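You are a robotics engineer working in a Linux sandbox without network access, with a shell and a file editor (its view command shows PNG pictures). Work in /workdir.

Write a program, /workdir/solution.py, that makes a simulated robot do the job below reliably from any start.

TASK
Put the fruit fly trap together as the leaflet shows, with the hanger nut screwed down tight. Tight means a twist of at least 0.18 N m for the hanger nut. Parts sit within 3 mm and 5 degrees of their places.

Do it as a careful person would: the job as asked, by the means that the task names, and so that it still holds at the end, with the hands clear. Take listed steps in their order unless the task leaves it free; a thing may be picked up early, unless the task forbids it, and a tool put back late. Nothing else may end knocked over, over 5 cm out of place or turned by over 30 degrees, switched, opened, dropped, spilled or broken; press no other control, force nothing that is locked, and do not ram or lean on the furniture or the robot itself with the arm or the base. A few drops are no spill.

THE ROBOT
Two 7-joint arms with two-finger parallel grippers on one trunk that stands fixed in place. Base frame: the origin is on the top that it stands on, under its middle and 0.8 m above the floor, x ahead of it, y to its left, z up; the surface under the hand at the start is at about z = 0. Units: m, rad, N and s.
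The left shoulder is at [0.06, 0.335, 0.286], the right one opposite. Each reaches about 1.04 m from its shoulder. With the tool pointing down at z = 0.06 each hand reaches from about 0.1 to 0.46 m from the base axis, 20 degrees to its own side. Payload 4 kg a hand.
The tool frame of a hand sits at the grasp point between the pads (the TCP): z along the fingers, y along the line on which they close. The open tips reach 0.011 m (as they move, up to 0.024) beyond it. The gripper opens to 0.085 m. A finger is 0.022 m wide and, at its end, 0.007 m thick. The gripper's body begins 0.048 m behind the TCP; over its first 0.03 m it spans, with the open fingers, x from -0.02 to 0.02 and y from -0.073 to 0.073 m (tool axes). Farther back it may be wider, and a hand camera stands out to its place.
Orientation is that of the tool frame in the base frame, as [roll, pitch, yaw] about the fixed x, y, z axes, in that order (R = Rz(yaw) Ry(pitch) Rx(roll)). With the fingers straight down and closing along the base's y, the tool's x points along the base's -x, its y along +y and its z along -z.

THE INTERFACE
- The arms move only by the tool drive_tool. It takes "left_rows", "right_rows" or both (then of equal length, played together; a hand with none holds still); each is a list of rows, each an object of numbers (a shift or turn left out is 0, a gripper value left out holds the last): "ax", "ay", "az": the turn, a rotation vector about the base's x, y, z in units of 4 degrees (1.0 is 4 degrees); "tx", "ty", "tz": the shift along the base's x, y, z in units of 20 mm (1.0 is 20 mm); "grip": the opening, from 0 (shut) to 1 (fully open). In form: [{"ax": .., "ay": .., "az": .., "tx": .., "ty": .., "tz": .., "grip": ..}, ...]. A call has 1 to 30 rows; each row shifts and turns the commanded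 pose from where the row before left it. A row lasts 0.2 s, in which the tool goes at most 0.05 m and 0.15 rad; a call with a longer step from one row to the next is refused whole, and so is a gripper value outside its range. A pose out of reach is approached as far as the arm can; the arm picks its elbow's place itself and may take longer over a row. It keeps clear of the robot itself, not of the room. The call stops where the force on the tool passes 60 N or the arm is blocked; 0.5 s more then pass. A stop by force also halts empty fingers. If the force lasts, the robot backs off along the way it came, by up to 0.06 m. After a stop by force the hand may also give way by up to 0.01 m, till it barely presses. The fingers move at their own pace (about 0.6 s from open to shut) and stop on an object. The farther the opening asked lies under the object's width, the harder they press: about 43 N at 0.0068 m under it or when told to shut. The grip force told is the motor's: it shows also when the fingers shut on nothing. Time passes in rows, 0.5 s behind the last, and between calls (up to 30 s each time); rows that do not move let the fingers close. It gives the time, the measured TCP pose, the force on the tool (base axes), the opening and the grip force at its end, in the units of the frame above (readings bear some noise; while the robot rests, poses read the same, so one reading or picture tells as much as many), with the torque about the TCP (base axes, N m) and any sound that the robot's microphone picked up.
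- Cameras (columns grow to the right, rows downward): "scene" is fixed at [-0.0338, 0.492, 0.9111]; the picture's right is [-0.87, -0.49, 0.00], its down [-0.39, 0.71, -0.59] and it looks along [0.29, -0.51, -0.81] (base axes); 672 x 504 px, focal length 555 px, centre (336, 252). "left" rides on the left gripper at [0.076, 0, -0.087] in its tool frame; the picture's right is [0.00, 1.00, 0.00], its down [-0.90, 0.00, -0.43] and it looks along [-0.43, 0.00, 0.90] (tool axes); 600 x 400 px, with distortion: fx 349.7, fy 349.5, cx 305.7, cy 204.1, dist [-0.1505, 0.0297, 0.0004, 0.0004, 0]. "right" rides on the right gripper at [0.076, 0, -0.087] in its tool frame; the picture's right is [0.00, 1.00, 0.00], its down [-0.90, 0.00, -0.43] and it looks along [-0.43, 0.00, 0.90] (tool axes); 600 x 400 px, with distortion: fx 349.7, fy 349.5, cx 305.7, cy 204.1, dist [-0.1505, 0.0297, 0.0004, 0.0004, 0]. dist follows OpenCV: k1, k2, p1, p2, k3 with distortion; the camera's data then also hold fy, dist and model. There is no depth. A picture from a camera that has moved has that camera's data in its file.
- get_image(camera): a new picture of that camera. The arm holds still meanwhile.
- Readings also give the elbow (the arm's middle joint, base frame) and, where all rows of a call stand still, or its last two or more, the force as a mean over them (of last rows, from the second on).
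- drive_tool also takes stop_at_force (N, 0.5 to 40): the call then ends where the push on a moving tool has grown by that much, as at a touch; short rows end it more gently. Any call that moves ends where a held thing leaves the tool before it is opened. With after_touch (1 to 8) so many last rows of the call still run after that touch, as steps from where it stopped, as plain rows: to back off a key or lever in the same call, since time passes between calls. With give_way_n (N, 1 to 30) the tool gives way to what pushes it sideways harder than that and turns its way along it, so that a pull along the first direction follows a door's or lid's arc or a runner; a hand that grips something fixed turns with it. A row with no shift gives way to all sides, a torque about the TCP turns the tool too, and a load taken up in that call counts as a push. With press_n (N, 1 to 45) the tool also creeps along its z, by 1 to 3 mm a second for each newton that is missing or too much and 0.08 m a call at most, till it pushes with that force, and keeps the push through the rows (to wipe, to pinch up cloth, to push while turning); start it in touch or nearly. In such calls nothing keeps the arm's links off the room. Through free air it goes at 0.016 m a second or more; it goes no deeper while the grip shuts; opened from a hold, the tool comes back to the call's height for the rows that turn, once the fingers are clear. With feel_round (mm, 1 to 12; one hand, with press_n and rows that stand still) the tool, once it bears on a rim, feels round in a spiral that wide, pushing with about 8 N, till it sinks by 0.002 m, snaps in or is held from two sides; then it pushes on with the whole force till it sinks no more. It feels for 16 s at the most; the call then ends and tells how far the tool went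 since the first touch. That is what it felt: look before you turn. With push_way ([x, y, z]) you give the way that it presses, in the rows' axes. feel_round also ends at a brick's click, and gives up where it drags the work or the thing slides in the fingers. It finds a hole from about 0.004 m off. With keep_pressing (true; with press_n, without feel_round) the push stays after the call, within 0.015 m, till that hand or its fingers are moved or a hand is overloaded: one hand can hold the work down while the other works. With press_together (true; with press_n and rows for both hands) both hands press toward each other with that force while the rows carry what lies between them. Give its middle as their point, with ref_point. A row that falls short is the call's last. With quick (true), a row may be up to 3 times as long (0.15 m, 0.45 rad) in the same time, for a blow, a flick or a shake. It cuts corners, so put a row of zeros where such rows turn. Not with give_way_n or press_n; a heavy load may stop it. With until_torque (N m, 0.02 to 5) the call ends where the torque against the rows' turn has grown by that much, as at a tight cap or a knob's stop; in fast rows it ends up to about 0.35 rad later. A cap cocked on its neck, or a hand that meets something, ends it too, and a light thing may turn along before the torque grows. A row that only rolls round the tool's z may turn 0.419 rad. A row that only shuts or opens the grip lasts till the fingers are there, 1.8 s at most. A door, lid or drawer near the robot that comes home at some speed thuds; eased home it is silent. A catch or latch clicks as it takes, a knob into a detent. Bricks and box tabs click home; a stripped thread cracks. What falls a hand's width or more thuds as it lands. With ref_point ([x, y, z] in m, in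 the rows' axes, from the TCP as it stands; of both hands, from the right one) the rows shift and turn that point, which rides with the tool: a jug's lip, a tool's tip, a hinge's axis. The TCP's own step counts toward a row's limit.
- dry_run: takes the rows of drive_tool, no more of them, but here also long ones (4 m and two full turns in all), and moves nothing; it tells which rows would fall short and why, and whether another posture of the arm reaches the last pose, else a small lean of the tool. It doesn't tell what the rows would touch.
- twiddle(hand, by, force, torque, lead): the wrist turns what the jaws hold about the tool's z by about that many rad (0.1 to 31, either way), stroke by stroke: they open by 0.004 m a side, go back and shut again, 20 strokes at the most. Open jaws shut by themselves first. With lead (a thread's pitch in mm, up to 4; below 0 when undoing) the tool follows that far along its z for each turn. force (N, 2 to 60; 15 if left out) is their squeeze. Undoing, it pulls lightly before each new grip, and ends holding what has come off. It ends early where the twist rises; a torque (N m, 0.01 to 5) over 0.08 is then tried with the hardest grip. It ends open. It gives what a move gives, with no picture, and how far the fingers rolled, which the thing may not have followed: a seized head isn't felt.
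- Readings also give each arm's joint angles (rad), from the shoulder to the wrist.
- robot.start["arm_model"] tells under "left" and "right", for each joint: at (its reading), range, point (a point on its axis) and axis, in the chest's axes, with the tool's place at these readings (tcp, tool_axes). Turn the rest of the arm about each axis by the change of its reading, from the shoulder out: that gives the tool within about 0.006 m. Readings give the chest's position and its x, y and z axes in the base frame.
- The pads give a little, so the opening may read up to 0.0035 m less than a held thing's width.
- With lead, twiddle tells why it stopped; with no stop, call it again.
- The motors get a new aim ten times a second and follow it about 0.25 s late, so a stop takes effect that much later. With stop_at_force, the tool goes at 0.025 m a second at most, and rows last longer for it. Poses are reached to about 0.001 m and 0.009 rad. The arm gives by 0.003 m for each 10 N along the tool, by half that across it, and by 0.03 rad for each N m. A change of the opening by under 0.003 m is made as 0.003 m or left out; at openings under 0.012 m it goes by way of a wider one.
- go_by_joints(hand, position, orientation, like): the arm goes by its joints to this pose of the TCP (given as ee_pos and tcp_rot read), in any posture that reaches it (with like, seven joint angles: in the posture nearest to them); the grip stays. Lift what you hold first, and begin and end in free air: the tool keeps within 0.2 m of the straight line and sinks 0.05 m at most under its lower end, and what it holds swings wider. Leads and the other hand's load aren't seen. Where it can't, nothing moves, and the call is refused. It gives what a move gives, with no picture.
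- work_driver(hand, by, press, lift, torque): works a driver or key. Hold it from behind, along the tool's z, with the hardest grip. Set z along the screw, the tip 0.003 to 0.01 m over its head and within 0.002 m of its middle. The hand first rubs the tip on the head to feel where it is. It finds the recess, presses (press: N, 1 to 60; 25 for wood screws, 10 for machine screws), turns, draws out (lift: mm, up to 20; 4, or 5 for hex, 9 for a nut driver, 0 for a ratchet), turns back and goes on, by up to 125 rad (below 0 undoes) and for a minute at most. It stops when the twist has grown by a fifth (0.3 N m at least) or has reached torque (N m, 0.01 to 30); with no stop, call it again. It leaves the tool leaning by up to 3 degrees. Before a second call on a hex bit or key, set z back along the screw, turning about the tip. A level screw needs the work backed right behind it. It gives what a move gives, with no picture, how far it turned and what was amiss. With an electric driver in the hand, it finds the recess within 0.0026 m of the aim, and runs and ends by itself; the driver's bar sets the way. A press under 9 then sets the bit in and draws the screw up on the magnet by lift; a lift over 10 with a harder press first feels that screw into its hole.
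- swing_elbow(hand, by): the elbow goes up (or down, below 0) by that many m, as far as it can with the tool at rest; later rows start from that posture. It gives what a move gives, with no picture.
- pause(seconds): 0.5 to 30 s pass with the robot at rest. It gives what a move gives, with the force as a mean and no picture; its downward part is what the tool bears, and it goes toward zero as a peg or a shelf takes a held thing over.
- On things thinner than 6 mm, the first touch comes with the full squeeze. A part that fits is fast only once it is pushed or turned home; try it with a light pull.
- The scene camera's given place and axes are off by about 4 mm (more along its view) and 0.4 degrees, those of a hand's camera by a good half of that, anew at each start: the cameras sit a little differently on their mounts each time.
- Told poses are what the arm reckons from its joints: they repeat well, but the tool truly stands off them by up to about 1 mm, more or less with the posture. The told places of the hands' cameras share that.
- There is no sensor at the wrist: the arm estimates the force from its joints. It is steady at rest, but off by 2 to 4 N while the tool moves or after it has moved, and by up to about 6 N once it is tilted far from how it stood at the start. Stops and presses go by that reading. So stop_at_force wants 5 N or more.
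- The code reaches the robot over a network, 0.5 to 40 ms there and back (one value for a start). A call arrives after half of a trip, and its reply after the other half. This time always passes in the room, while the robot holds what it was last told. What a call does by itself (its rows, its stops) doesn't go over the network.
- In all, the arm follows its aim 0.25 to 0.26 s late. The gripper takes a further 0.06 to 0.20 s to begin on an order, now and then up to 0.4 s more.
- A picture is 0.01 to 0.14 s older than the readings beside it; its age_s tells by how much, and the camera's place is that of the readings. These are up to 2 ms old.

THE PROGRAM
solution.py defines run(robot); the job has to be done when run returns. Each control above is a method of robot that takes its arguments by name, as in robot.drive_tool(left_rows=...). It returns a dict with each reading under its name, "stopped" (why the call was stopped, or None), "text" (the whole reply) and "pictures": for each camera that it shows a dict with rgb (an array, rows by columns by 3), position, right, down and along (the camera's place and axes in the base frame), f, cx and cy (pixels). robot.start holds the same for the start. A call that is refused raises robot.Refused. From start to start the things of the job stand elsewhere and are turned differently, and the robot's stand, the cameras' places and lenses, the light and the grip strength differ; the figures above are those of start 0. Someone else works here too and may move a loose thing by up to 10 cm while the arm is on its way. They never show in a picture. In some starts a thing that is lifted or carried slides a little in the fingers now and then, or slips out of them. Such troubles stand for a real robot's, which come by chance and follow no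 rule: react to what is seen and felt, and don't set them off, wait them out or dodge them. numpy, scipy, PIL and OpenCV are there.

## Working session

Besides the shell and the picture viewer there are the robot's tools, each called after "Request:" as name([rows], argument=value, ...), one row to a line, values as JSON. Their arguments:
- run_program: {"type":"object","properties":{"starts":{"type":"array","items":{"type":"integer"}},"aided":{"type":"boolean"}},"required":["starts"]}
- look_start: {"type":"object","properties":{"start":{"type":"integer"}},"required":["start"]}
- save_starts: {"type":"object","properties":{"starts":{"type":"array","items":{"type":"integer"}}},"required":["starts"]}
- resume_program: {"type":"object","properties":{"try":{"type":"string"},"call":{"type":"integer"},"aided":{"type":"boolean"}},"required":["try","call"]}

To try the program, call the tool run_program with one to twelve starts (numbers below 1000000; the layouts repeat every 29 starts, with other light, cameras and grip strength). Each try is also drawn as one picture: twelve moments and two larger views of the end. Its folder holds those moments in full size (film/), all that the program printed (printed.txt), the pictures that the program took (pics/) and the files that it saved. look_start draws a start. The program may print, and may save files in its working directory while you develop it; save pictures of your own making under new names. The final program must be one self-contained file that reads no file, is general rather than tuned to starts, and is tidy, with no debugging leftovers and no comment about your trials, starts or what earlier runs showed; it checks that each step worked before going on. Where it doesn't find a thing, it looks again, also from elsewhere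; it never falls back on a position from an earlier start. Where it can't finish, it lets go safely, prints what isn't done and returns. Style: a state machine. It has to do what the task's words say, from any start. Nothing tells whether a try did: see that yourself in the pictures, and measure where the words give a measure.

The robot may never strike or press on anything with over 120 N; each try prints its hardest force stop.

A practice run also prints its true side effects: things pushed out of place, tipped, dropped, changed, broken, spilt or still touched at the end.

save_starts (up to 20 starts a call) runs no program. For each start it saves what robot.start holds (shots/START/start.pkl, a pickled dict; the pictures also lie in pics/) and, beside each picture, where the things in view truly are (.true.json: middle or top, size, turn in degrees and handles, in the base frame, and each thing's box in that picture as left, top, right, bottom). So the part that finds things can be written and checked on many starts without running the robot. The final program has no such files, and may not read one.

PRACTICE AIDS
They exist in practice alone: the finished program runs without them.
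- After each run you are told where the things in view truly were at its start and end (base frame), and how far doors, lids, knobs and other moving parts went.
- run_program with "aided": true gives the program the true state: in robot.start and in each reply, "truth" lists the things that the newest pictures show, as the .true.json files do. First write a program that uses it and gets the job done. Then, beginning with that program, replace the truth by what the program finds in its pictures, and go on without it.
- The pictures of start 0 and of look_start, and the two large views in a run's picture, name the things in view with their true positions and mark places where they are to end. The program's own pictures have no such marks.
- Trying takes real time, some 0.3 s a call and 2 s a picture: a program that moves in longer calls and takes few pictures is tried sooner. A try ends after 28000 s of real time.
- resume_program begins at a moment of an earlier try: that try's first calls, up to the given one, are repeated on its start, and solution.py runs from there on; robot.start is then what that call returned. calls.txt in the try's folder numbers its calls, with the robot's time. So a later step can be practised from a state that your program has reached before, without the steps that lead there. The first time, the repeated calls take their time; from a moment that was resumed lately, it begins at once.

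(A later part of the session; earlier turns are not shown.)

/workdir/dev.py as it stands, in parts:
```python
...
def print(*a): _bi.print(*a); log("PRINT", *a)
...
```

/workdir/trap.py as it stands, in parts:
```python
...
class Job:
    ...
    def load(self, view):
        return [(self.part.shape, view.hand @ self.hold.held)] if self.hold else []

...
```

```bash
cd /workdir
grep -n -B12 -A3 "fell short" runs/025_start18/log.txt | cut -c1-170 | head -64
```

```text
75-[101   225]   fit find_trap [25, 26] base sup 0.66 [233.7, 54.3, 15.6] d [-0.0, -0.0, 0.6] t0.0 ERR [-1.3, -0.7, 0.1] tilt 0/0 
76-[101   225]   fit find_trap [25, 26] base sup 0.54 [233.7, 54.2, 15.7] d [0.0, -0.1, 0.7] t0.0 ERR [-1.3, -0.8, 0.2] tilt 0/0 
77-[101   225]   fit find_trap [25, 26] base sup 0.54 [233.7, 54.2, 15.7] d [0.0, -0.1, 0.7] t0.0 ERR [-1.3, -0.8, 0.2] tilt 0/0 
78-[101   225]   fit inspect [25, 26] strainer disc sup 0.45 [233.8, 54.2, 31.8] d [0.2, -0.0, 0.8] t0.6 ERR [-1.2, 0.1, 0.8] tilt 1/0 
79-[101   225]   fit inspect [25, 26] strainer disc sup 0.44 [233.9, 54.3, 32.0] d [0.2, -0.0, -5.0] t0.8 ERR [-1.2, 0.1, 1.0] tilt 1/0 
80-[101   225]   fit inspect [25, 26] strainer disc sup 0.38 [233.8, 54.0, 45.7] d [0.1, -0.3, 2.7] t0.4 ERR [-1.3, -0.0, 14.7] tilt 0/0 
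81-[101   225] PRINT strainer disc: in place
82-[101   225] STATE approach lure holder right 37 cost 0.5 cpu 39 real 303 board [233.8, 56.0]
83-[102   230]    go_by r   [275.1, -204.4, 312.2] h78 F [1.9, -1.4, -0.7] Tz 0.13 op 0.0395 
84-[103   234]    go_by r   [180.0, -549.9, 360.0] h-0 F [-0.4, -1.3, -0.7] Tz 0.05 op 0.0395 
85-[105   242]    go_by l   [152.4, 145.1, 412.6] h8 F [1.7, 0.4, 0.0] Tz 0.05 op 0.0853 
86-[106   242] REFUSED go_by_joints it found no way there; nothing moved
87:[107   246] PRINT lure holder, approach: the left arm fell short of its goal
88-[107   246] STATE recover lure holder left -35 cost 6.5 cpu 39 real 316 board 
89-[108   246] STATE locate lure holder left -35 cost 6.5 cpu 39 real 317 board 
90-[109   249]    go_by l   [171.3, -239.4, 265.2] h30 F [2.0, -0.3, 0.8] Tz -0.06 op 0.0853 
91-[111   250]   search [27] lure holder sup 0.63 [127.3, -263.6, 15.3] t39 ERR [-2.7, -1.6, -4.7] tilt 39/35
92-[111   250] STATE approach lure holder left  cost 0.4 cpu 40 real 321 board [233.8, 56.0]
93-[112   257]    go_by l   [191.3, -97.3, 264.9] h-76 F [3.8, 1.2, 0.7] Tz -0.09 op 0.0853 
94-[113   257] REFUSED go_by_joints it found no way there; nothing moved
95:[114   261] PRINT lure holder, approach: the left arm fell short of its goal
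96-[114   261] STATE recover lure holder left 55 cost 6.6 cpu 40 real 329 board 
97-[115   262] STATE locate lure holder left 55 cost 6.6 cpu 40 real 330 board 
98-[116   265]    go_by l   [216.0, -121.9, 264.6] h-120 F [2.8, 1.2, 1.1] Tz -0.46 op 0.0853 
--
101-[119   279]    go_by l   [124.0, -259.2, 265.2] h23 F [3.2, -0.1, 1.8] Tz -0.24 op 0.0853 
102-[121   281]    drive l  grip [124.0, -259.2, 133.7] h23 F [3.0, -0.5, 2.5] Tz -0.2 op 0.0853 
103-[124   282]   search [29, 30] lure ring sup 0.74 [220.6, -278.1, 31.1] t0 ERR [-0.4, -0.1, 0.1] tilt 0/0
104-[124   282]   search [29, 30] lure holder sup 0.75 [129.0, -261.5, 20.4] t35 ERR [-1.0, 0.5, 0.4] tilt 35/35
105-[124   282] STATE grasp lure holder left -35 cost 8.9 cpu 42 real 349 board 
106-[125   285]    drive l  grip [101.8, -206.6, 170.7] h23 F [2.0, -1.3, 0.0] Tz -0.22 op 0.0603 
107-[127   291]    drive l {'stop_at_force': 6}  [126.7, -259.0, 38.6] h13 F [1.3, -0.1, 1.0] Tz -0.09 op 0.0603 
108-[128   291]   fit grasp [31] lure holder sup 0.75 [134.8, -261.8, 12.2] d [0.1, -0.3, 0.0] t34.9 ERR [-0.9, 0.1, 0.4] tilt 35/35 
109-[129   292]    drive l  grip [126.7, -259.1, 38.9] h13 F [1.2, -0.1, 1.0] Tz -0.09 op 0.0416 
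110-[130   293] STATE set_down lure holder left -35 cost 8.9 cpu 42 real 359 board 
111-[131   293]   fit measure_held [32] lure holder sup 0.78 [132.3, -262.8, 41.8] d [-1.9, -1.0, -1.1] t33.8 ERR [-2.2, -0.7, -0.9] tilt 34/34 
112-[131   293]   fit measure_held [32] lure holder sup 0.80 [132.3, -262.7, 41.7] d [-1.2, -0.9, -1.5] t33.7 ERR [-2.3, -0.7, -1.0] tilt 34/34 
113:[132   298] PRINT lure holder, set_down: the left arm fell short of its goal
114-[132   298] STATE recover lure holder left -35 cost 1.5 cpu 46 real 368 board 
115:[134   300] PRINT lure holder, recover: the left arm fell short of its goal
116-[134   300] STATE recover lure holder left -35 cost 1.5 cpu 46 real 370 board 
117:[136   301] PRINT lure holder, recover: the left arm fell short of its goal
118-[136   301] STATE recover lure holder left -35 cost 1.5 cpu 46 real 371 board 
119:[138   302] PRINT lure holder, recover: the left arm fell short of its goal
120-[138   302] STATE recover lure holder left -35 cost 1.5 cpu 46 real 373 board 
121:[140   304] PRINT lure holder, recover: the left arm fell short of its goal
122-[140   304] STATE recover lure holder left -35 cost 1.5 cpu 46 real 375 board 
123:[142   305] PRINT lure holder, recover: the left arm fell short of its goal
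124-[142   305] STATE recover lure holder left -35 cost 1.5 cpu 46 real 376 board 
125:[144   307] PRINT lure holder, recover: the left arm fell short of its goal
126-[144   307] STATE set_down lure holder left -35 cost 1.5 cpu 46 real 378 board 
127-[145   307]   fit measure_held [33] lure holder sup 0.84 [132.9, -262.1, 129.0] d [-0.1, 0.2, -0.4] t34.2 ERR [-1.7, -1.1, -1.7] tilt 34/34 
128-[145   307]   fit measure_held [33] lure holder sup 0.84 [132.9, -262.1, 129.0] d [-0.1, 0.2, -0.4] t34.2 ERR [-1.7, -1.1, -1.7] tilt 34/34 
129-[147   317]    drive l {'stop_at_force': 6}  [126.4, -259.0, 38.5] h13 F [3.1, 0.4, 2.9] Tz -0.19 op 0.0411 stopped in row 26 (left hand): the force on the tool chang
130-[148   318]    drive l  grip [126.4, -259.0, 38.4] h13 F [3.2, 0.1, 2.2] Tz -0.19 op 0.0603 
131:[149   320] PRINT The hand stays where it is: the left arm fell short of its goal
132-[149   320] PRINT Not done: lure holder, lure ring, sleeve, entry plate, rain shield, hanger nut.
```

```bash
cd /workdir && grep -n -B9 -A3 "set_down: the right arm fell short" runs/025_start14/log.txt runs/025_start27/log.txt | cut -c22-190;  grep -n -B5 -A3 "align: the .* arm fell short" runs/025_start8/log.txt runs/025_start2/log.txt| cut -c22-190
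```

```text
txt-291-[313   587]   search [75, 76] hanger nut sup 0.48 [268.0, 423.3, 28.7] t90 ERR [-1.0, -1.7, -0.3] tilt 90/90
txt-292-[313   587] STATE grasp hanger nut right 120 cost 8.9 cpu 79 real 845 board 
txt-293-[314   592]    drive r  grip [233.2, 364.7, 165.2] h132 F [3.1, 1.2, 1.3] Tz 0.34 op 0.0452 
txt-294-[316   598]    drive r {'stop_at_force': 6}  [280.6, 408.9, 45.7] h132 F [2.6, 0.7, 0.7] Tz 0.33 op 0.0452 
txt-295-[317   598]   fit grasp [77] hanger nut sup 0.49 [280.4, 410.1, 28.7] d [0.2, 0.5, -0.2] t90.4 ERR [-0.9, -1.2, -0.5] tilt 90/90 
txt-296-[318   599]    drive r  grip [280.6, 408.9, 45.7] h132 F [2.6, 0.6, 0.7] Tz 0.33 op 0.0275 
txt-297-[319   600] STATE set_down hanger nut right 120 cost 8.9 cpu 79 real 857 board 
txt-298-[320   600]   fit measure_held [78] hanger nut sup 0.73 [278.2, 410.0, 57.8] d [-1.3, 0.4, -1.3] t91.7 ERR [-1.0, -1.2, -1.8] tilt 92/91 
txt-299-[320   600]   fit measure_held [78] hanger nut sup 0.73 [278.2, 410.0, 57.8] d [0.3, -0.3, -1.4] t91.8 ERR [-1.0, -1.2, -1.8] tilt 92/91 
txt:300:[321   604] PRINT hanger nut, set_down: the right arm fell short of its goal
txt-301-[321   604] STATE recover hanger nut right 120 cost 8.2 cpu 81 real 867 board 
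txt-302-[323   606] PRINT hanger nut, recover: the right arm fell short of its goal
txt-303-[323   606] STATE recover hanger nut right 120 cost 8.2 cpu 81 real 870 board 

txt-261-[281   562]    drive r  grip [261.0, 239.3, 164.9] h-96 F [-0.9, -1.3, -1.7] Tz -0.09 op 0.0451 
txt-262-[283   567]    drive r {'stop_at_force': 6}  [202.3, 245.9, 45.1] h-94 F [0.4, -1.6, -1.6] Tz 0.02 op 0.0451 
txt-263-[284   567]   fit grasp [69] hanger nut sup 0.48 [204.0, 270.2, 28.9] d [0.1, 1.6, 0.1] t89.9 ERR [0.6, 1.9, -0.1] tilt 90/90 
txt-264-[286   570]    drive r  grip [202.1, 247.6, 45.0] h-95 F [-0.2, -1.3, -0.5] Tz -0.01 op 0.0282 
txt-265-[287   571] STATE set_down hanger nut right 64 cost 5.2 cpu 74 real 796 board 
txt-266-[288   571]   fit measure_held [70] hanger nut sup 0.49 [203.2, 270.2, 59.2] d [-0.6, 0.3, 0.4] t89.3 ERR [0.7, 1.9, 0.4] tilt 89/90 
txt-267-[288   571]   fit measure_held [70] hanger nut sup 0.49 [203.2, 270.2, 59.2] d [0.3, 0.2, 0.4] t89.4 ERR [0.7, 1.8, 0.4] tilt 89/90 
txt-268-[290   578]    go_by r   [209.4, 157.4, 243.7] h-44 F [-1.0, -1.9, -0.7] Tz 0.08 op 0.0282 
txt-269-[291   578] REFUSED go_by_joints it found no way there; nothing moved
txt:270:[292   580] PRINT hanger nut, set_down: the right arm fell short of its goal
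txt-271-[292   580] STATE recover hanger nut right 64 cost 1.9 cpu 76 real 812 board 
txt-272-[294   581] STATE set_down hanger nut right 64 cost 1.9 cpu 76 real 815 board 
txt-273-[295   581]   fit measure_held [71] hanger nut sup 0.42 [231.9, 181.0, 239.5] d [-0.7, -0.1, 1.0] t25.3 ERR [1.4, -0.7, 0.1] tilt 25/25 
xt-111-[122   239]   fit grasp [32] lure holder sup 0.41 [287.0, 53.7, 58.5] d [-0.3, -0.3, -0.5] t3.6 ERR [-0.5, -0.6, 3.5] tilt 4/0 
xt-112-[123   241]    drive r  grip [293.5, 50.9, 86.0] h167 F [1.7, -1.4, 1.5] Tz -0.12 op 0.0407 
xt-113-[124   242] STATE align lure holder right 37 cost 1.6 cpu 42 real 336 board 
xt-114-[126   250]    go_by r   [317.5, 102.8, 261.2] h70 F [1.2, -0.2, -0.3] Tz -0.21 op 0.0407 
xt-115-[127   250] REFUSED go_by_joints it found no way there; nothing moved
xt:116:[128   254] PRINT lure holder, align: the right arm fell short of its goal
xt-117-[128   254] STATE recover lure holder right 37 cost 1.3 cpu 43 real 356 board 
xt-118-[129   254] STATE set_down lure holder right 37 cost 1.3 cpu 43 real 356 board 
xt-119-[130   254]   fit measure_held [33] lure holder sup 0.82 [300.8, 202.0, 235.9] d [1.9, 0.5, -3.1] t2.2 ERR [0.7, 0.4, 0.9] tilt 2/2 

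xt-235-[372   563]    drive l {'stop_at_force': 6}  [282.0, 48.4, 202.1] h45 F [-0.9, 1.2, 1.8] Tz 0.05 op 0.0183 stopped in row 5 (left hand): the force on the tool cha
xt-236-[373   564] PRINT strainer disc, thread: its hole does not find the rod
xt-237-[373   564] STATE recover strainer disc left 37 cost 1.2 cpu 55 real 831 board 
xt-238-[375   566] STATE align strainer disc left 37 cost 1.2 cpu 55 real 834 board 
xt-239-[376   569]    go_by l   [397.1, -62.6, 264.2] h75 F [-0.9, 1.3, 3.3] Tz -0.15 op 0.0183 
xt:240:[379   572] PRINT strainer disc, align: the left arm fell short of its goal
xt-241-[379   572] STATE recover strainer disc left 37 cost 1.2 cpu 55 real 846 board 
xt-242-[380   573] STATE set_down strainer disc left 37 cost 1.2 cpu 55 real 847 board 
xt-243-[381   573]   fit measure_held [48] strainer disc sup 0.38 [181.0, -69.1, 234.8] d [-0.2, -0.1, 0.6] t1.8 ERR [-0.8, -3.7, -1.2] tilt 2/10 

xt-332-[525   783]    drive r {'stop_at_force': 6}  [254.3, -212.4, 47.7] h-90 F [0.4, -2.8, -0.1] Tz 0.17 op 0.0408 
xt-333-[526   783]   fit grasp [63] strainer disc sup 0.24 [255.3, -221.4, 15.1] d [0.7, -0.6, -0.1] t0.0 ERR [1.4, 1.6, 0.1] tilt 0/0 
xt-334-[527   784]    drive r  grip [254.3, -212.4, 47.7] h-90 F [0.4, -2.9, -0.1] Tz 0.13 op 0.0195 
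xt-335-[528   785] STATE align strainer disc right 37 cost 1.2 cpu 71 real 1182 board 
xt-336-[530   787] REFUSED go_by_joints it found no way there; nothing moved
xt:337:[531   791] PRINT strainer disc, align: the right arm fell short of its goal
xt-338-[531   791] STATE set_down strainer disc right 37 cost 0.9 cpu 71 real 1190 board 
xt-339-[532   791]   fit measure_held [64] strainer disc sup 0.29 [141.4, 123.2, 231.9] d [0.4, -0.9, -1.3] t0.1 ERR [-1.6, 0.2, -1.1] tilt 0/0 
xt-340-[532   791]   fit measure_held [64] strainer disc sup 0.70 [137.2, 125.7, 234.5] d [-0.1, 0.6, 2.3] t1.6 ERR [-6.1, 2.9, 1.5] tilt 2/0 
```

View /workdir/runs/025_start18/film.png

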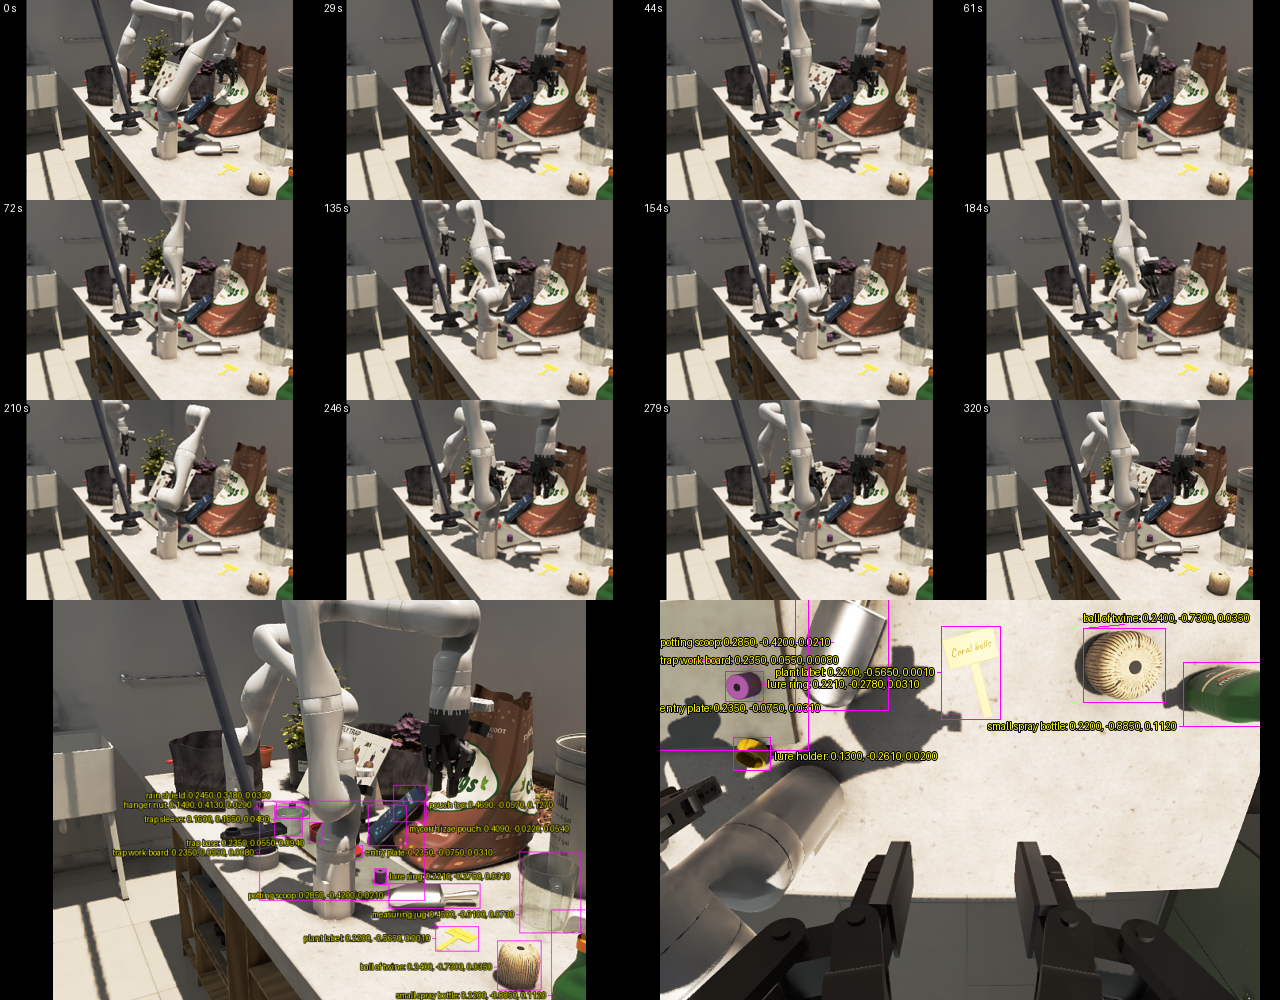

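```bash
cd /workdir && python -c "
import pickle,numpy as np
s=pickle.load(open('shots/18/start.pkl','rb'))
for h in ('left','right'):
    m=s['arm_model'][h]
    for k in m: print(h,k,m[k])
print(s['chest position'])
import glob,json
for i in range(29):
    s=pickle.load(open(f'shots/{i}/start.pkl','rb')); print(i,s['chest position'],end='; ')
"
```

```text
left at [0.13701, 0.36792, -0.53041, 1.45508, 0.1871, 1.36904, 2.4665]
left range [[-3.05433, 3.05433], [-2.19911, 2.19911], [-3.05433, 3.05433], [0.03491, 2.53073], [-3.05433, 3.05433], [-2.04204, 2.04204], [-3.05433, 3.05433]]
left point [[0.06, 0.33, -0.1283], [0.0607, 0.3353, 0.0], [0.1366, 0.3313, 0.1963], [0.2078, 0.3159, 0.3938], [0.3634, 0.1832, 0.3532], [0.4443, 0.1182, 0.332], [0.4442, 0.1181, 0.1645]]
left axis [[0.0, 0.0, -1.0], [0.1365, 0.9906, 0.0], [0.3563, -0.0491, 0.9331], [0.5853, 0.7901, -0.1819], [0.7646, -0.6126, -0.2004], [0.6253, 0.7804, 0.0003], [0.0002, 0.0002, -1.0]]
left slides [False, False, False, False, False, False, False]
left tcp [0.4442, 0.1181, 0.0225]
left tool_axes [[-1.0, 0.0004, -0.0002], [0.0005, 1.0, 0.0002], [0.0002, 0.0002, -1.0]]
right at [-0.29199, 0.55711, -0.95208, 1.44286, 0.45553, 1.37357, 2.46632]
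right range [[-3.05433, 3.05433], [-2.19911, 2.19911], [-3.05433, 3.05433], [0.03491, 2.53073], [-3.05433, 3.05433], [-2.04204, 2.04204], [-3.05433, 3.05433]]
right point [[0.06, -0.33, -0.1283], [0.0585, -0.3351, 0.0], [0.1631, -0.3733, 0.1786], [0.2665, -0.4005, 0.3599], [0.4227, -0.2677, 0.3218], [0.5037, -0.2026, 0.3011], [0.5036, -0.2025, 0.1336]]
right axis [[0.0, 0.0, 1.0], [0.2879, 0.9577, 0.0], [-0.5063, 0.1522, -0.8488], [-0.4952, 0.7545, 0.4307], [-0.7648, -0.6138, 0.1959], [-0.6261, 0.7798, -0.0009], [-0.0006, 0.0006, 1.0]]
right slides [False, False, False, False, False, False, False]
right tcp [0.5037, -0.2026, -0.0084]
right tool_axes [[-1.0, -0.0012, -0.0006], [-0.0012, 1.0, -0.0006], [0.0006, -0.0006, -1.0]]
[0.0, 0.0, 0.2857]
0 [0.0, -0.0001, 0.2858]; 1 [0.0, 0.0004, 0.2859]; 2 [-0.0, 0.0, 0.2858]; 3 [-0.0, 0.0, 0.2859]; 4 [0.0001, -0.0, 0.2858]; 5 [-0.0001, 0.0, 0.2859]; 6 [-0.0, 0.0001, 0.2857]; 7 [-0.0, -0.0, 0.2858]; 8 [0.0002, 0.0, 0.2857]; 9 [-0.0001, 0.0001, 0.2858]; 10 [-0.0001, 0.0, 0.2858]; 11 [-0.0001, -0.0002, 0.2857]; 12 [0.0001, -0.0001, 0.2857]; 13 [-0.0, -0.0001, 0.2857]; 14 [-0.0001, -0.0, 0.2856]; 15 [0.0001, -0.0, 0.2858]; 16 [0.0001, -0.0, 0.2856]; 17 [-0.0, 0.0, 0.2858]; 18 [0.0, 0.0, 0.2857]; 19 [0.0001, -0.0, 0.2857]; 20 [0.0001, 0.0, 0.2857]; 21 [0.0, -0.0, 0.2858]; 22 [-0.0, 0.0001, 0.2858]; 23 [-0.0002, 0.0002, 0.2859]; 24 [-0.0, 0.0, 0.2858]; 25 [0.0, 0.0001, 0.2859]; 26 [-0.0001, -0.0, 0.2857]; 27 [-0.0001, 0.0, 0.2858]; 28 [0.0, -0.0001, 0.2857]; 
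```

```bash
cd /workdir && grep -n -B8 -A22 "left the tool" runs/024_start14/log.txt | cut -c1-230 | head -60; grep -l "left the tool" runs/*/log.txt; grep -h "sound" runs/02[345]*/log.txt | cut -c1-250 | head
```

```text
180-[206   432] STATE align lure ring left 55 cost 7.5 cpu 28 real 424 board 
181-[206   432] STATE set_down lure ring left 55 cost 7.5 cpu 28 real 424 board 
182-[207   432]   fit measure_held [49] lure ring sup 0.46 [140.4, -269.2, 45.4] d [-2.7, -0.5, 1.0] t91.6 ERR [-1.6, -1.0, -0.1] tilt 92/90 
183-[207   432]   fit measure_held [49] lure ring sup 0.50 [144.6, -269.0, 46.0] d [2.4, -0.3, -0.0] t88.9 ERR [2.6, -0.8, 1.3] tilt 89/90 
184-[209   441]    go_by l   [279.4, -278.9, 258.2] h-26 F [-0.5, 1.6, -0.2] Tz 0.1 op 0.0287 
185-[210   445]    go_by l   [257.5, -209.3, 264.8] h-75 F [-0.1, 1.5, -1.7] Tz -0.04 op 0.0287 
186-[212   446]   fit measure_held [50] lure ring sup 0.59 [259.9, -220.5, 111.8] d [0.3, -1.0, -2.6] t0.3 ERR [0.9, 0.5, -0.2] tilt 0/179 
187-[212   446]   fit measure_held [50] lure ring sup 0.59 [259.9, -220.5, 111.8] d [0.3, -1.0, -2.6] t0.3 ERR [0.9, 0.5, -0.2] tilt 0/179 
188:[214   449]    drive l {'stop_at_force': 6}  [256.6, -208.1, 122.3] h-75 F [-0.5, 2.3, -1.6] Tz 0.03 op 0.0 stopped in row 7 (left hand): the held thing left the tool; the commanded pose is now the measured one
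189-[214   449] PRINT lure ring, set_down: it did not get down to the board
190-[214   449] STATE recover lure ring left 55 cost 2.1 cpu 31 real 450 board 
191-[216   451]    drive l  grip [256.6, -208.0, 122.0] h-75 F [-0.5, 2.4, -1.6] Tz 0.07 op 0.0485 
192-[217   452] STATE locate lure ring left 55 cost 2.1 cpu 31 real 452 board 
193-[218   456]    go_by l   [273.2, -144.5, 264.5] h-105 F [-0.8, 2.7, 0.6] Tz -0.03 op 0.0485 
194-[220   457]   search v51 lure ring sup 0.70 [267.6, -255.3, 22.4] t93 ERR [-0.4, -4.3, -7.6] tilt 93/90
195-[220   457] STATE approach lure ring left  cost 0.2 cpu 31 real 457 board [284.8, 55.2]
196-[221   461]    go_by l   [269.1, -260.5, 264.7] h-75 F [-0.3, 2.5, -0.9] Tz -0.04 op 0.0485 
197-[223   464]    drive l  grip [268.8, -260.1, 140.6] h-74 F [-1.1, 1.4, -0.7] Tz 0.05 op 0.0852 
198-[224   464]   search v52 entry plate sup 0.79 [277.3, -82.3, 30.0] t0 ERR [-0.7, -0.3, -1.0] tilt 0/0
199-[224   464]   search v52 lure ring sup 0.50 [267.2, -251.8, 29.3] t90 ERR [-0.8, -0.8, -0.7] tilt 90/90
200-[224   464] PRINT lure ring, approach: it is not where it was seen
201-[224   464] STATE recover lure ring left 90 cost 8.4 cpu 32 real 464 board 
202-[226   467] STATE locate lure ring left 90 cost 8.4 cpu 32 real 465 board 
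203-[227   473]    go_by l   [304.3, -240.0, 265.2] h45 F [0.1, 1.8, -0.5] Tz -0.1 op 0.0852 
204-[229   474]   search v53 lure ring sup 0.72 [267.2, -253.5, 27.6] t94 ERR [-0.8, -2.5, -2.4] tilt 94/90
205-[229   474] STATE approach lure ring left  cost 0.8 cpu 32 real 473 board [284.8, 55.2]
206-[230   478]    go_by l   [242.2, 156.0, 412.0] h23 F [-0.7, 0.1, 0.6] Tz -0.04 op 0.0852 
207-[231   485]    go_by l   [180.4, 550.0, 360.0] h0 F [-0.6, 0.9, 0.8] Tz 0.05 op 0.0852 
208-[233   492]    go_by r   [272.1, -271.6, 264.8] h-73 F [2.7, -1.2, 0.4] Tz 0.28 op 0.0852 
209-[235   495]    drive r  grip [272.6, -271.5, 141.8] h-73 F [1.5, -0.8, 0.9] Tz 0.18 op 0.0852 
210-[236   495]   search v54 entry plate sup 0.74 [277.2, -81.4, 31.0] t0 ERR [-0.8, 0.6, -0.0] tilt 0/0
runs/024_start14/log.txt
```

```bash
cd /workdir && for s in 3 7 8; do echo == $s; grep "search.*hanger nut\|PRINT hanger\|STATE.*hanger" runs/025_start$s/log.txt | cut -c1-150 | head -32; done
```

```text
== 3
[ 47    98]   search [6, 7] hanger nut sup 0.75 [158.1, 197.6, 29.3] t90 ERR [0.1, -0.4, 0.3] tilt 90/90
[ 47    98]   search [12, 13] hanger nut sup 0.47 [314.4, -413.4, 13.9] t90 ERR [156.4, -611.4, -15.1] tilt 90/90
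[139   281]   search [35, 36] hanger nut sup 0.66 [158.5, 198.7, 28.8] t90 ERR [0.5, 0.7, -0.2] tilt 90/90
[171   330]   search [43, 44] hanger nut sup 0.74 [158.6, 199.0, 28.7] t90 ERR [0.6, 1.0, -0.3] tilt 90/90
[202   382]   search [51, 52] hanger nut sup 0.43 [159.7, 193.3, 28.8] t90 ERR [4.7, -5.7, -0.2] tilt 90/90
[233   428]   search [59, 60] hanger nut sup 0.34 [158.1, 204.5, 28.8] t90 ERR [3.1, 5.5, -0.2] tilt 90/90
[258   466] STATE approach hanger nut right 37 cost 0.1 cpu 69 real 684 board [236.1, 56.3]
[264   480]   search [67, 68] hanger nut sup 0.45 [156.3, 200.0, 28.7] t90 ERR [1.3, 1.0, -0.3] tilt 90/90
[264   480] PRINT hanger nut, approach: it is not where it was seen
[264   480] STATE recover hanger nut right 64 cost 4.8 cpu 71 real 701 board 
[266   484] STATE locate hanger nut right 64 cost 4.8 cpu 71 real 705 board 
[269   487]   search [69] hanger nut sup 0.40 [99.9, 365.4, 13.8] t90 ERR [-55.1, 166.4, -15.2] tilt 90/90
[272   493]   search [69, 70] hanger nut sup 0.38 [60.0, 26.7, 13.9] t90 ERR [-95.0, -172.3, -15.1] tilt 90/90
[275   499]   search [70, 71] hanger nut sup 0.37 [280.5, -451.8, 13.2] t68 ERR [125.5, -650.8, -15.8] tilt 68/90
[278   505]   search [71, 72] hanger nut sup 0.38 [279.7, -455.6, 10.4] t10 ERR [124.7, -654.6, -18.6] tilt 10/90
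[281   512]   search [72, 73] hanger nut sup 0.41 [260.1, -373.1, 13.9] t90 ERR [105.1, -572.1, -15.1] tilt 90/90
[287   530]   search [74] hanger nut sup 0.45 [156.0, 485.2, 13.9] t90 ERR [1.0, 286.2, -15.1] tilt 90/90
[290   535]   search [74, 75] hanger nut sup 0.48 [171.5, 497.4, 13.8] t90 ERR [16.5, 298.4, -15.2] tilt 90/90
[293   543]   search [75, 76] hanger nut sup 0.48 [60.7, 10.3, 13.9] t90 ERR [-94.3, -188.7, -15.1] tilt 90/90
[293   543] PRINT hanger nut, locate: the hanger nut is not to be seen
[293   543] STATE recover hanger nut left  cost 0.0 cpu 88 real 784 board 
[294   546] STATE inspect hanger nut left  cost 0.0 cpu 88 real 787 board 
== 7
[ 47    96]   search [6, 7] hanger nut sup 0.67 [281.4, 414.2, 17.2] t90 ERR [0.4, 5.2, -11.8] tilt 90/90
[ 47    96]   search [12, 13] hanger nut sup 0.45 [359.5, -398.7, 13.9] t90 ERR [78.5, -807.7, -15.1] tilt 90/90
[176   342]   search [43, 44] hanger nut sup 0.72 [278.4, 410.1, 28.7] t90 ERR [-0.6, 0.1, -0.3] tilt 90/90
[240   442]   search [59, 60] hanger nut sup 0.68 [278.5, 410.7, 28.6] t90 ERR [-0.5, 0.7, -0.4] tilt 90/90
[265   483] STATE approach hanger nut right 37 cost 0.1 cpu 78 real 687 board [284.9, 56.4]
[273   499]   search [67, 68] hanger nut sup 0.52 [279.0, 411.0, 28.8] t90 ERR [-0.0, 1.0, -0.2] tilt 90/90
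[283   523]   search [69, 70] hanger nut sup 0.37 [270.7, 412.7, 29.0] t90 ERR [-8.3, 2.7, -0.0] tilt 90/90
[283   523] PRINT hanger nut, approach: it is not where it was seen
[283   523] STATE recover hanger nut right 120 cost 9.5 cpu 87 real 738 board 
[285   530] STATE locate hanger nut right 120 cost 9.5 cpu 87 real 744 board 
[288   534]   search [71] hanger nut sup 0.43 [267.9, -343.5, 13.8] t90 ERR [-11.1, -753.5, -15.2] tilt 90/90
[291   540]   search [71, 72] hanger nut sup 0.46 [346.1, -386.8, 13.8] t90 ERR [67.1, -796.8, -15.2] tilt 90/90
[294   545]   search [72, 73] hanger nut sup 0.55 [68.3, 13.2, 13.7] t72 ERR [-210.7, -396.8, -15.3] tilt 72/90
[294   545] STATE approach hanger nut right  cost 0.1 cpu 93 real 765 board [284.9, 56.4]
[294   545] PRINT hanger nut, approach: no pose of either hand will do
[294   545] STATE recover hanger nut right  cost 0.1 cpu 93 real 765 board 
[295   548] STATE locate hanger nut right  cost 0.1 cpu 93 real 767 board 
[298   556]   search [74] hanger nut sup 0.53 [90.9, 467.2, 13.8] t90 ERR [-188.1, 57.2, -15.2] tilt 90/90
[298   556] STATE approach hanger nut right  cost 0.5 cpu 96 real 779 board [284.9, 56.4]
[298   556] PRINT hanger nut, approach: no pose of either hand will do
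[298   556] STATE recover hanger nut right  cost 0.5 cpu 96 real 779 board 
[299   559] STATE locate hanger nut right  cost 0.5 cpu 96 real 782 board 
[302   562]   search [75] hanger nut sup 0.40 [63.2, -3.2, 13.8] t90 ERR [-215.8, -413.2, -15.2] tilt 90/90
[305   568]   search [75, 76] hanger nut sup 0.41 [288.0, -359.2, 5.9] t79 ERR [9.0, -769.2, -23.1] tilt 79/90
[308   574]   search [76, 77] hanger nut sup 0.42 [309.3, -366.4, 13.7] t90 ERR [30.3, -776.4, -15.3] tilt 90/90
[311   581]   search [77, 78] hanger nut sup 0.44 [106.5, -306.7, 13.8] t90 ERR [-172.5, -716.7, -15.2] tilt 90/90
[316   600]   search [79] hanger nut sup 0.42 [211.6, 491.0, 13.8] t90 ERR [-67.4, 81.0, -15.2] tilt 90/90
[319   605]   search [79, 80] hanger nut sup 0.45 [110.0, 351.5, 13.9] t90 ERR [-169.0, -58.5, -15.1] tilt 90/90
[322   612]   search [80, 81] hanger nut sup 0.41 [95.2, 371.7, 13.9] t90 ERR [-183.8, -38.3, -15.1] tilt 90/90
[325   632]   search [81, 82] hanger nut sup 0.47 [102.7, 353.1, 13.9] t90 ERR [-176.3, -56.9, -15.1] tilt 90/90
[325   632] PRINT hanger nut, locate: the hanger nut is not to be seen
[325   632] STATE recover hanger nut left  cost 0.4 cpu 117 real 868 board 
== 8
[ 47    96]   search [6, 7] hanger nut sup 0.59 [344.5, 319.5, 29.1] t90 ERR [-0.5, -0.5, 0.1] tilt 90/90
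[ 47    96]   search [12, 13] hanger nut sup 0.64 [368.3, -422.1, 14.7] t68 ERR [23.3, -742.1, -14.3] tilt 68/90
[ 85   178]   search [22, 23] hanger nut sup 0.44 [291.9, -358.3, 13.9] t90 ERR [-53.1, -678.3, -15.1] tilt 90/90
[145   280]   search [35, 36] hanger nut sup 0.36 [299.2, -355.9, 18.8] t90 ERR [-46.8, -672.9, -10.2] tilt 90/90
[337   602] STATE approach hanger nut right 37 cost 0.1 cpu 80 real 911 board [285.7, 56.6]
[337   602] PRINT hanger nut, approach: no pose of either hand will do
[337   602] STATE recover hanger nut right 37 cost 0.1 cpu 80 real 911 board 
[339   606] STATE locate hanger nut right 37 cost 0.1 cpu 80 real 914 board 
[343   611]   search [80] hanger nut sup 0.44 [303.7, -365.6, 13.8] t90 ERR [-42.3, -682.6, -15.2] tilt 90/90
[346   618]   search [80, 81] hanger nut sup 0.45 [348.2, -388.2, 13.7] t90 ERR [2.2, -705.2, -15.3] tilt 90/90
[349   626]   search [81, 82] hanger nut sup 0.49 [353.1, -380.4, 13.6] t90 ERR [7.1, -697.4, -15.4] tilt 90/90
[352   632]   search [82, 83] hanger nut sup 0.41 [340.6, -440.4, 13.8] t90 ERR [-5.4, -757.4, -15.2] tilt 90/90
[355   638]   search [83, 84] hanger nut sup 0.44 [86.9, 128.1, 11.3] t78 ERR [-259.1, -188.9, -17.7] tilt 78/90
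[360   654]   search [85] hanger nut sup 0.58 [345.7, 317.7, 28.8] t90 ERR [-0.3, 0.7, -0.2] tilt 90/90
[360   654] STATE approach hanger nut left  cost 0.3 cpu 95 real 973 board [285.7, 56.6]
[369   676]   search [86, 87] hanger nut sup 0.71 [345.7, 316.8, 29.0] t90 ERR [-0.3, -0.2, 0.0] tilt 90/90
[369   676] STATE grasp hanger nut right 120 cost 8.5 cpu 101 real 999 board 
[375   690] STATE set_down hanger nut right 120 cost 8.5 cpu 101 real 1013 board 
[385   707] STATE approach hanger nut right 120 cost 8.3 cpu 102 real 1046 board [285.7, 56.6]
[395   728]   search [91, 92] hanger nut sup 0.60 [260.1, 206.5, 28.4] t90 ERR [0.1, 0.5, -0.6] tilt 90/90
[395   728] STATE grasp hanger nut left 64 cost 4.3 cpu 106 real 1068 board 
[402   741] STATE set_down hanger nut left 64 cost 4.3 cpu 106 real 1082 board 
[414   765] STATE approach hanger nut left 64 cost 1.1 cpu 108 real 1122 board [285.7, 56.6]
[421   774]   search [96, 97] hanger nut sup 0.64 [234.4, -93.5, 33.4] t0 ERR [0.4, -0.5, -0.6] tilt 0/0
[421   774] STATE grasp hanger nut left 0 cost 0.1 cpu 111 real 1134 board 
[427   786] STATE align hanger nut left 0 cost 0.1 cpu 111 real 1146 board 
[432   792] STATE thread hanger nut left 0 cost 0.0 cpu 112 real 1161 board 
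[440   803] STATE tighten hanger nut left 0 cost 0.0 cpu 113 real 1187 board 
[443   816] PRINT hanger nut, tighten: the left arm fell short of its goal
[443   816] STATE recover hanger nut left 0 cost 0.0 cpu 113 real 1223 board 
[446   818] STATE inspect hanger nut left 0 cost 0.0 cpu 113 real 1225 board 
[451   823] PRINT hanger nut, inspect: the trap is not to be seen
```

```bash
cd /workdir && cat bm.py t12.py t8.py | cut -c1-260
```

```text
"""dev: search benchmark on real views.  bm.py part-substring [runs-glob] [false]"""
from vt import *
import sys,time,os
BY={p.name:p for p in (BASE,)+ORDER}; TN={'base':'trap base','sleeve':'trap sleeve'}
def bench_of(v):
    b=Bench(); b.board=v.d['board']
    for k,p in v.d['things'].items():
        sh=BY[k].shape
        if k=='base': sh=Shape(*sh.sections,*[s for n in v.d['done'] for s in BY[n].shape.raised(BY[n].seat)])
        b.things[k]=(sh,Pose(*p))
    return b
def cases(part,pat,states=('survey','locate','approach'),every=1):
    k=0
    for f in sorted(glob.glob(f'runs/{pat}/v*.pkl')):
        d=pickle.load(open(f,'rb'))
        if d['state'] not in states or part.name in d['done'] or 'base' not in d['things']: continue
        t={t['name']:t for t in d['truth'] or []}.get(TN.get(part.name,part.name))
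        if not t or t['centre'][2]>.06: continue
        k+=1
        if k%every: continue
        v=lv(f); c=np.array(t['centre']); r=max(part.shape.radius,.018)
        if v.shows(c+r*np.array([[1,0,0],[-1,0,0],[0,1,0],[0,-1,0],[0,0,0]])).mean()<1: continue
        yield v,bench_of(v),c,t
def groups(part,pat,every):
    C=list(cases(part,pat)); num=lambda v:int(v.id[-7:-4]); G=[]
    for x,y in zip(C,C[1:]):
        if x[0].id[:-8]==y[0].id[:-8] and num(y[0])-num(x[0])==1 and x[0].d['arm']==y[0].d['arm'] and np.linalg.norm(x[2]-y[2])<.004 and (x[0].d['state']!='survey' or num(x[0]) in (6,12)): G.append(([x[0],y[0]],y[1],y[2],y[3]))
    if 'single' in sys.argv: G=[([v],b,c,t) for v,b,c,t in C if v.d['state']!='survey']
    return [g for g in G if min(np.linalg.norm(g[2]-v.camera.p) for v in g[0])<.42][::every]
def truth_things(b,v,part):
    for n,t in v.truth.items():
        p=PT.get(n)
        if p and p is not part and p.name not in b.things and p.name not in v.d['done'] and not t.get('tilt') and SEEK_ORDER.index(p)<SEEK_ORDER.index(part): b.things[p.name]=(p.shape,Pose(np.array(t['centre'])-UP*p.shape.height/2,np.eye(3)))
if __name__=='__main__':
    pat=sys.argv[2] if len(sys.argv)>2 else '02[4-9]*'; every=int(os.environ.get('EV',1)); exec(os.environ.get('X',''))
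    for part in ORDER:
        if not any(s in part.name for s in sys.argv[1].split(',')): continue
        S=[];F=[];bad=[];t0=time.time();E=[]
        for V,b,c,t in groups(part,pat,every):
            for v in V: truth_things(b,v,part)
            W=[v.without(b.others(part)) for v in V]; r=search(W,part,b,*b.extent()); id=V[0].id[5:-4].replace('_start','/').replace('/v',':')
            e=np.inf if r.pose is None else np.linalg.norm(r.pose.at(part.shape.height/2)-c); dt=99 if r.pose is None else abs((r.pose.tilt()%180 if part.two_ended else r.pose.tilt())-t.get('tilt',0)%(180 if part.two_ended else 360))
            if e<.0045 and min(dt,180-dt)<6: S.append(r.support); E.append(e)
            else: bad.append('%s e%.0f t%.0f s%.2f d%.2f'%(id,e*1e3,dt,r.support,np.linalg.norm(c-V[0].camera.p)))
            if 'false' in sys.argv:
                W=[w.without([(Shape(('red',tube(0,part.shape.radius*1e3+12,0,45))),Pose(c-.022*UP,np.eye(3)))]) for w in W]; F.append((round(float(search(W,part,b,*b.extent()).support),2),id))
        print(part.name,'good',len(S),'bad',len(bad),'sup',np.percentile(S,[0,10,25,50,90]).round(2),'err %.1f'%(np.mean(E)*1e3),'%.1fs each'%((time.time()-t0)/(len(S)+len(bad))),'\n  false',sorted(F)[::-1][:6],'\n  ',bad[:24])
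from vt import *
import sys
# crops around the true place of a part
run,name=sys.argv[1:3]; ids=list(map(int,sys.argv[3:])); ims=[]
for i in ids:
    v=lv(f'runs/{run}/v{i:03d}.pkl'); t=v.truth.get(name)
    if not t: continue
    c=np.array(t['centre']); r=max(PT[name].shape.radius,PT[name].shape.height/2)*1.5
    px=v.project(c+np.array([[0,0,0]])); h=r*350/np.linalg.norm(c-v.camera.p); size=320; s=size/2/h
    M=np.array([[s,0,size/2-s*px[0,0]],[0,s,size/2-s*px[0,1]]])
    ims.append(label(cv2.warpAffine(raw(v),M,(size,size),flags=cv2.INTER_CUBIC),f'{i} {v.d["state"]}'))
sheet(ims,4)
print(t)
from vt import *
import time,sys,types
def truth(s):
    T={}
    for f in glob.glob(f'shots/{s}/pics/*.true.json'): T.update({t['name']:t for t in json.load(open(f))['things']})
    return T
def world(s,rng):
    T=truth(s); st=pickle.load(open(f'shots/{s}/start.pkl','rb')); rb=types.SimpleNamespace(start=st)
    arms=[Arm(rb,'left'),Arm(rb,'right')]; b=Bench(); b.board=np.array((T.get('trap work board') or T.get('trap base') or {'centre':[.235,.005]})['centre'][:2])
    b.things['base']=(BASE.shape,Pose(np.r_[b.board,.015],np.eye(3)))
    for n,p in PT.items():
        if n in T and p is not BASE:
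            t=T[n]; c=np.array(t['centre'])
            R=euler('ZYZ',rng.uniform(0,360),90,rng.uniform(0,180)) if t['tilt'] and p is NUT else euler('ZY',t['yaw']-90,90) if t['tilt']==90 else euler('ZY',180,t['tilt']) if t['tilt'] else np.eye(3)
            b.things[p.name]=(p.shape,Pose(c-R[:,2]*p.shape.height/2,R))
    return arms,b,Planner(arms,b)
def d(c): return f"{c.cost:.1f} {c.arm.name[0]} g{c.grip.lean if c.grip else ''} h{heading_of(c.hand.R):.0f}" if c.cost<np.inf else 'NONE'
if __name__=='__main__':
  for s in range(int(sys.argv[1]),int(sys.argv[2])):
    arms,b,P=world(s,np.random.default_rng(s)); o=f'{s}:'; t0=time.time()
    for p in ORDER:
        if p.name not in b.things: continue
        pose=b.things[p.name][1]; o+=' | '+p.name.split()[-1][:3]
        for k in range(4):
            c=P.pickup(p,pose); o+=' '+d(c)
            if c.cost==np.inf: break
            if c.grip in p.grips and P.at_rod(c.arm,p,c.grip,c.held).cost<np.inf: break
            e=P.set_down(c.arm,p,c.grip,c.held)
            if e.cost==np.inf: o+=' NOSPOT'; break
            pose=e.hand@c.held; o+=f' >({pose.p[0]:.2f},{pose.p[1]:.2f},t{pose.tilt():.0f})'
        del b.things[p.name]
    print(o,f'{time.time()-t0:.0f}s',flush=True)
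```

```bash
cd /workdir && export OMP_NUM_THREADS=1 && python t12.py 025_start3 "hanger nut" 6 7 43 51 59 67 68 69 && cp v/a.png v/b.png && python t12.py 025_start7 "hanger nut" 6 7 43 67 68 69 70 79 80 && python -c "
import cv2,numpy as np
a=cv2.imread('v/b.png');b=cv2.imread('v/a.png');cv2.imwrite('v/a.png',np.vstack([a,b]))"
```

```text
{'name': 'hanger nut', 'centre': [0.155, 0.199, 0.029], 'size': [0.028, 0.028, 0.037], 'yaw': 154.0, 'tilt': 90, 'foot_top_z': [0.012, 0.045]}
{'name': 'hanger nut', 'centre': [0.279, 0.41, 0.029], 'size': [0.028, 0.028, 0.037], 'yaw': 157.0, 'tilt': 90, 'foot_top_z': [0.012, 0.045]}
```

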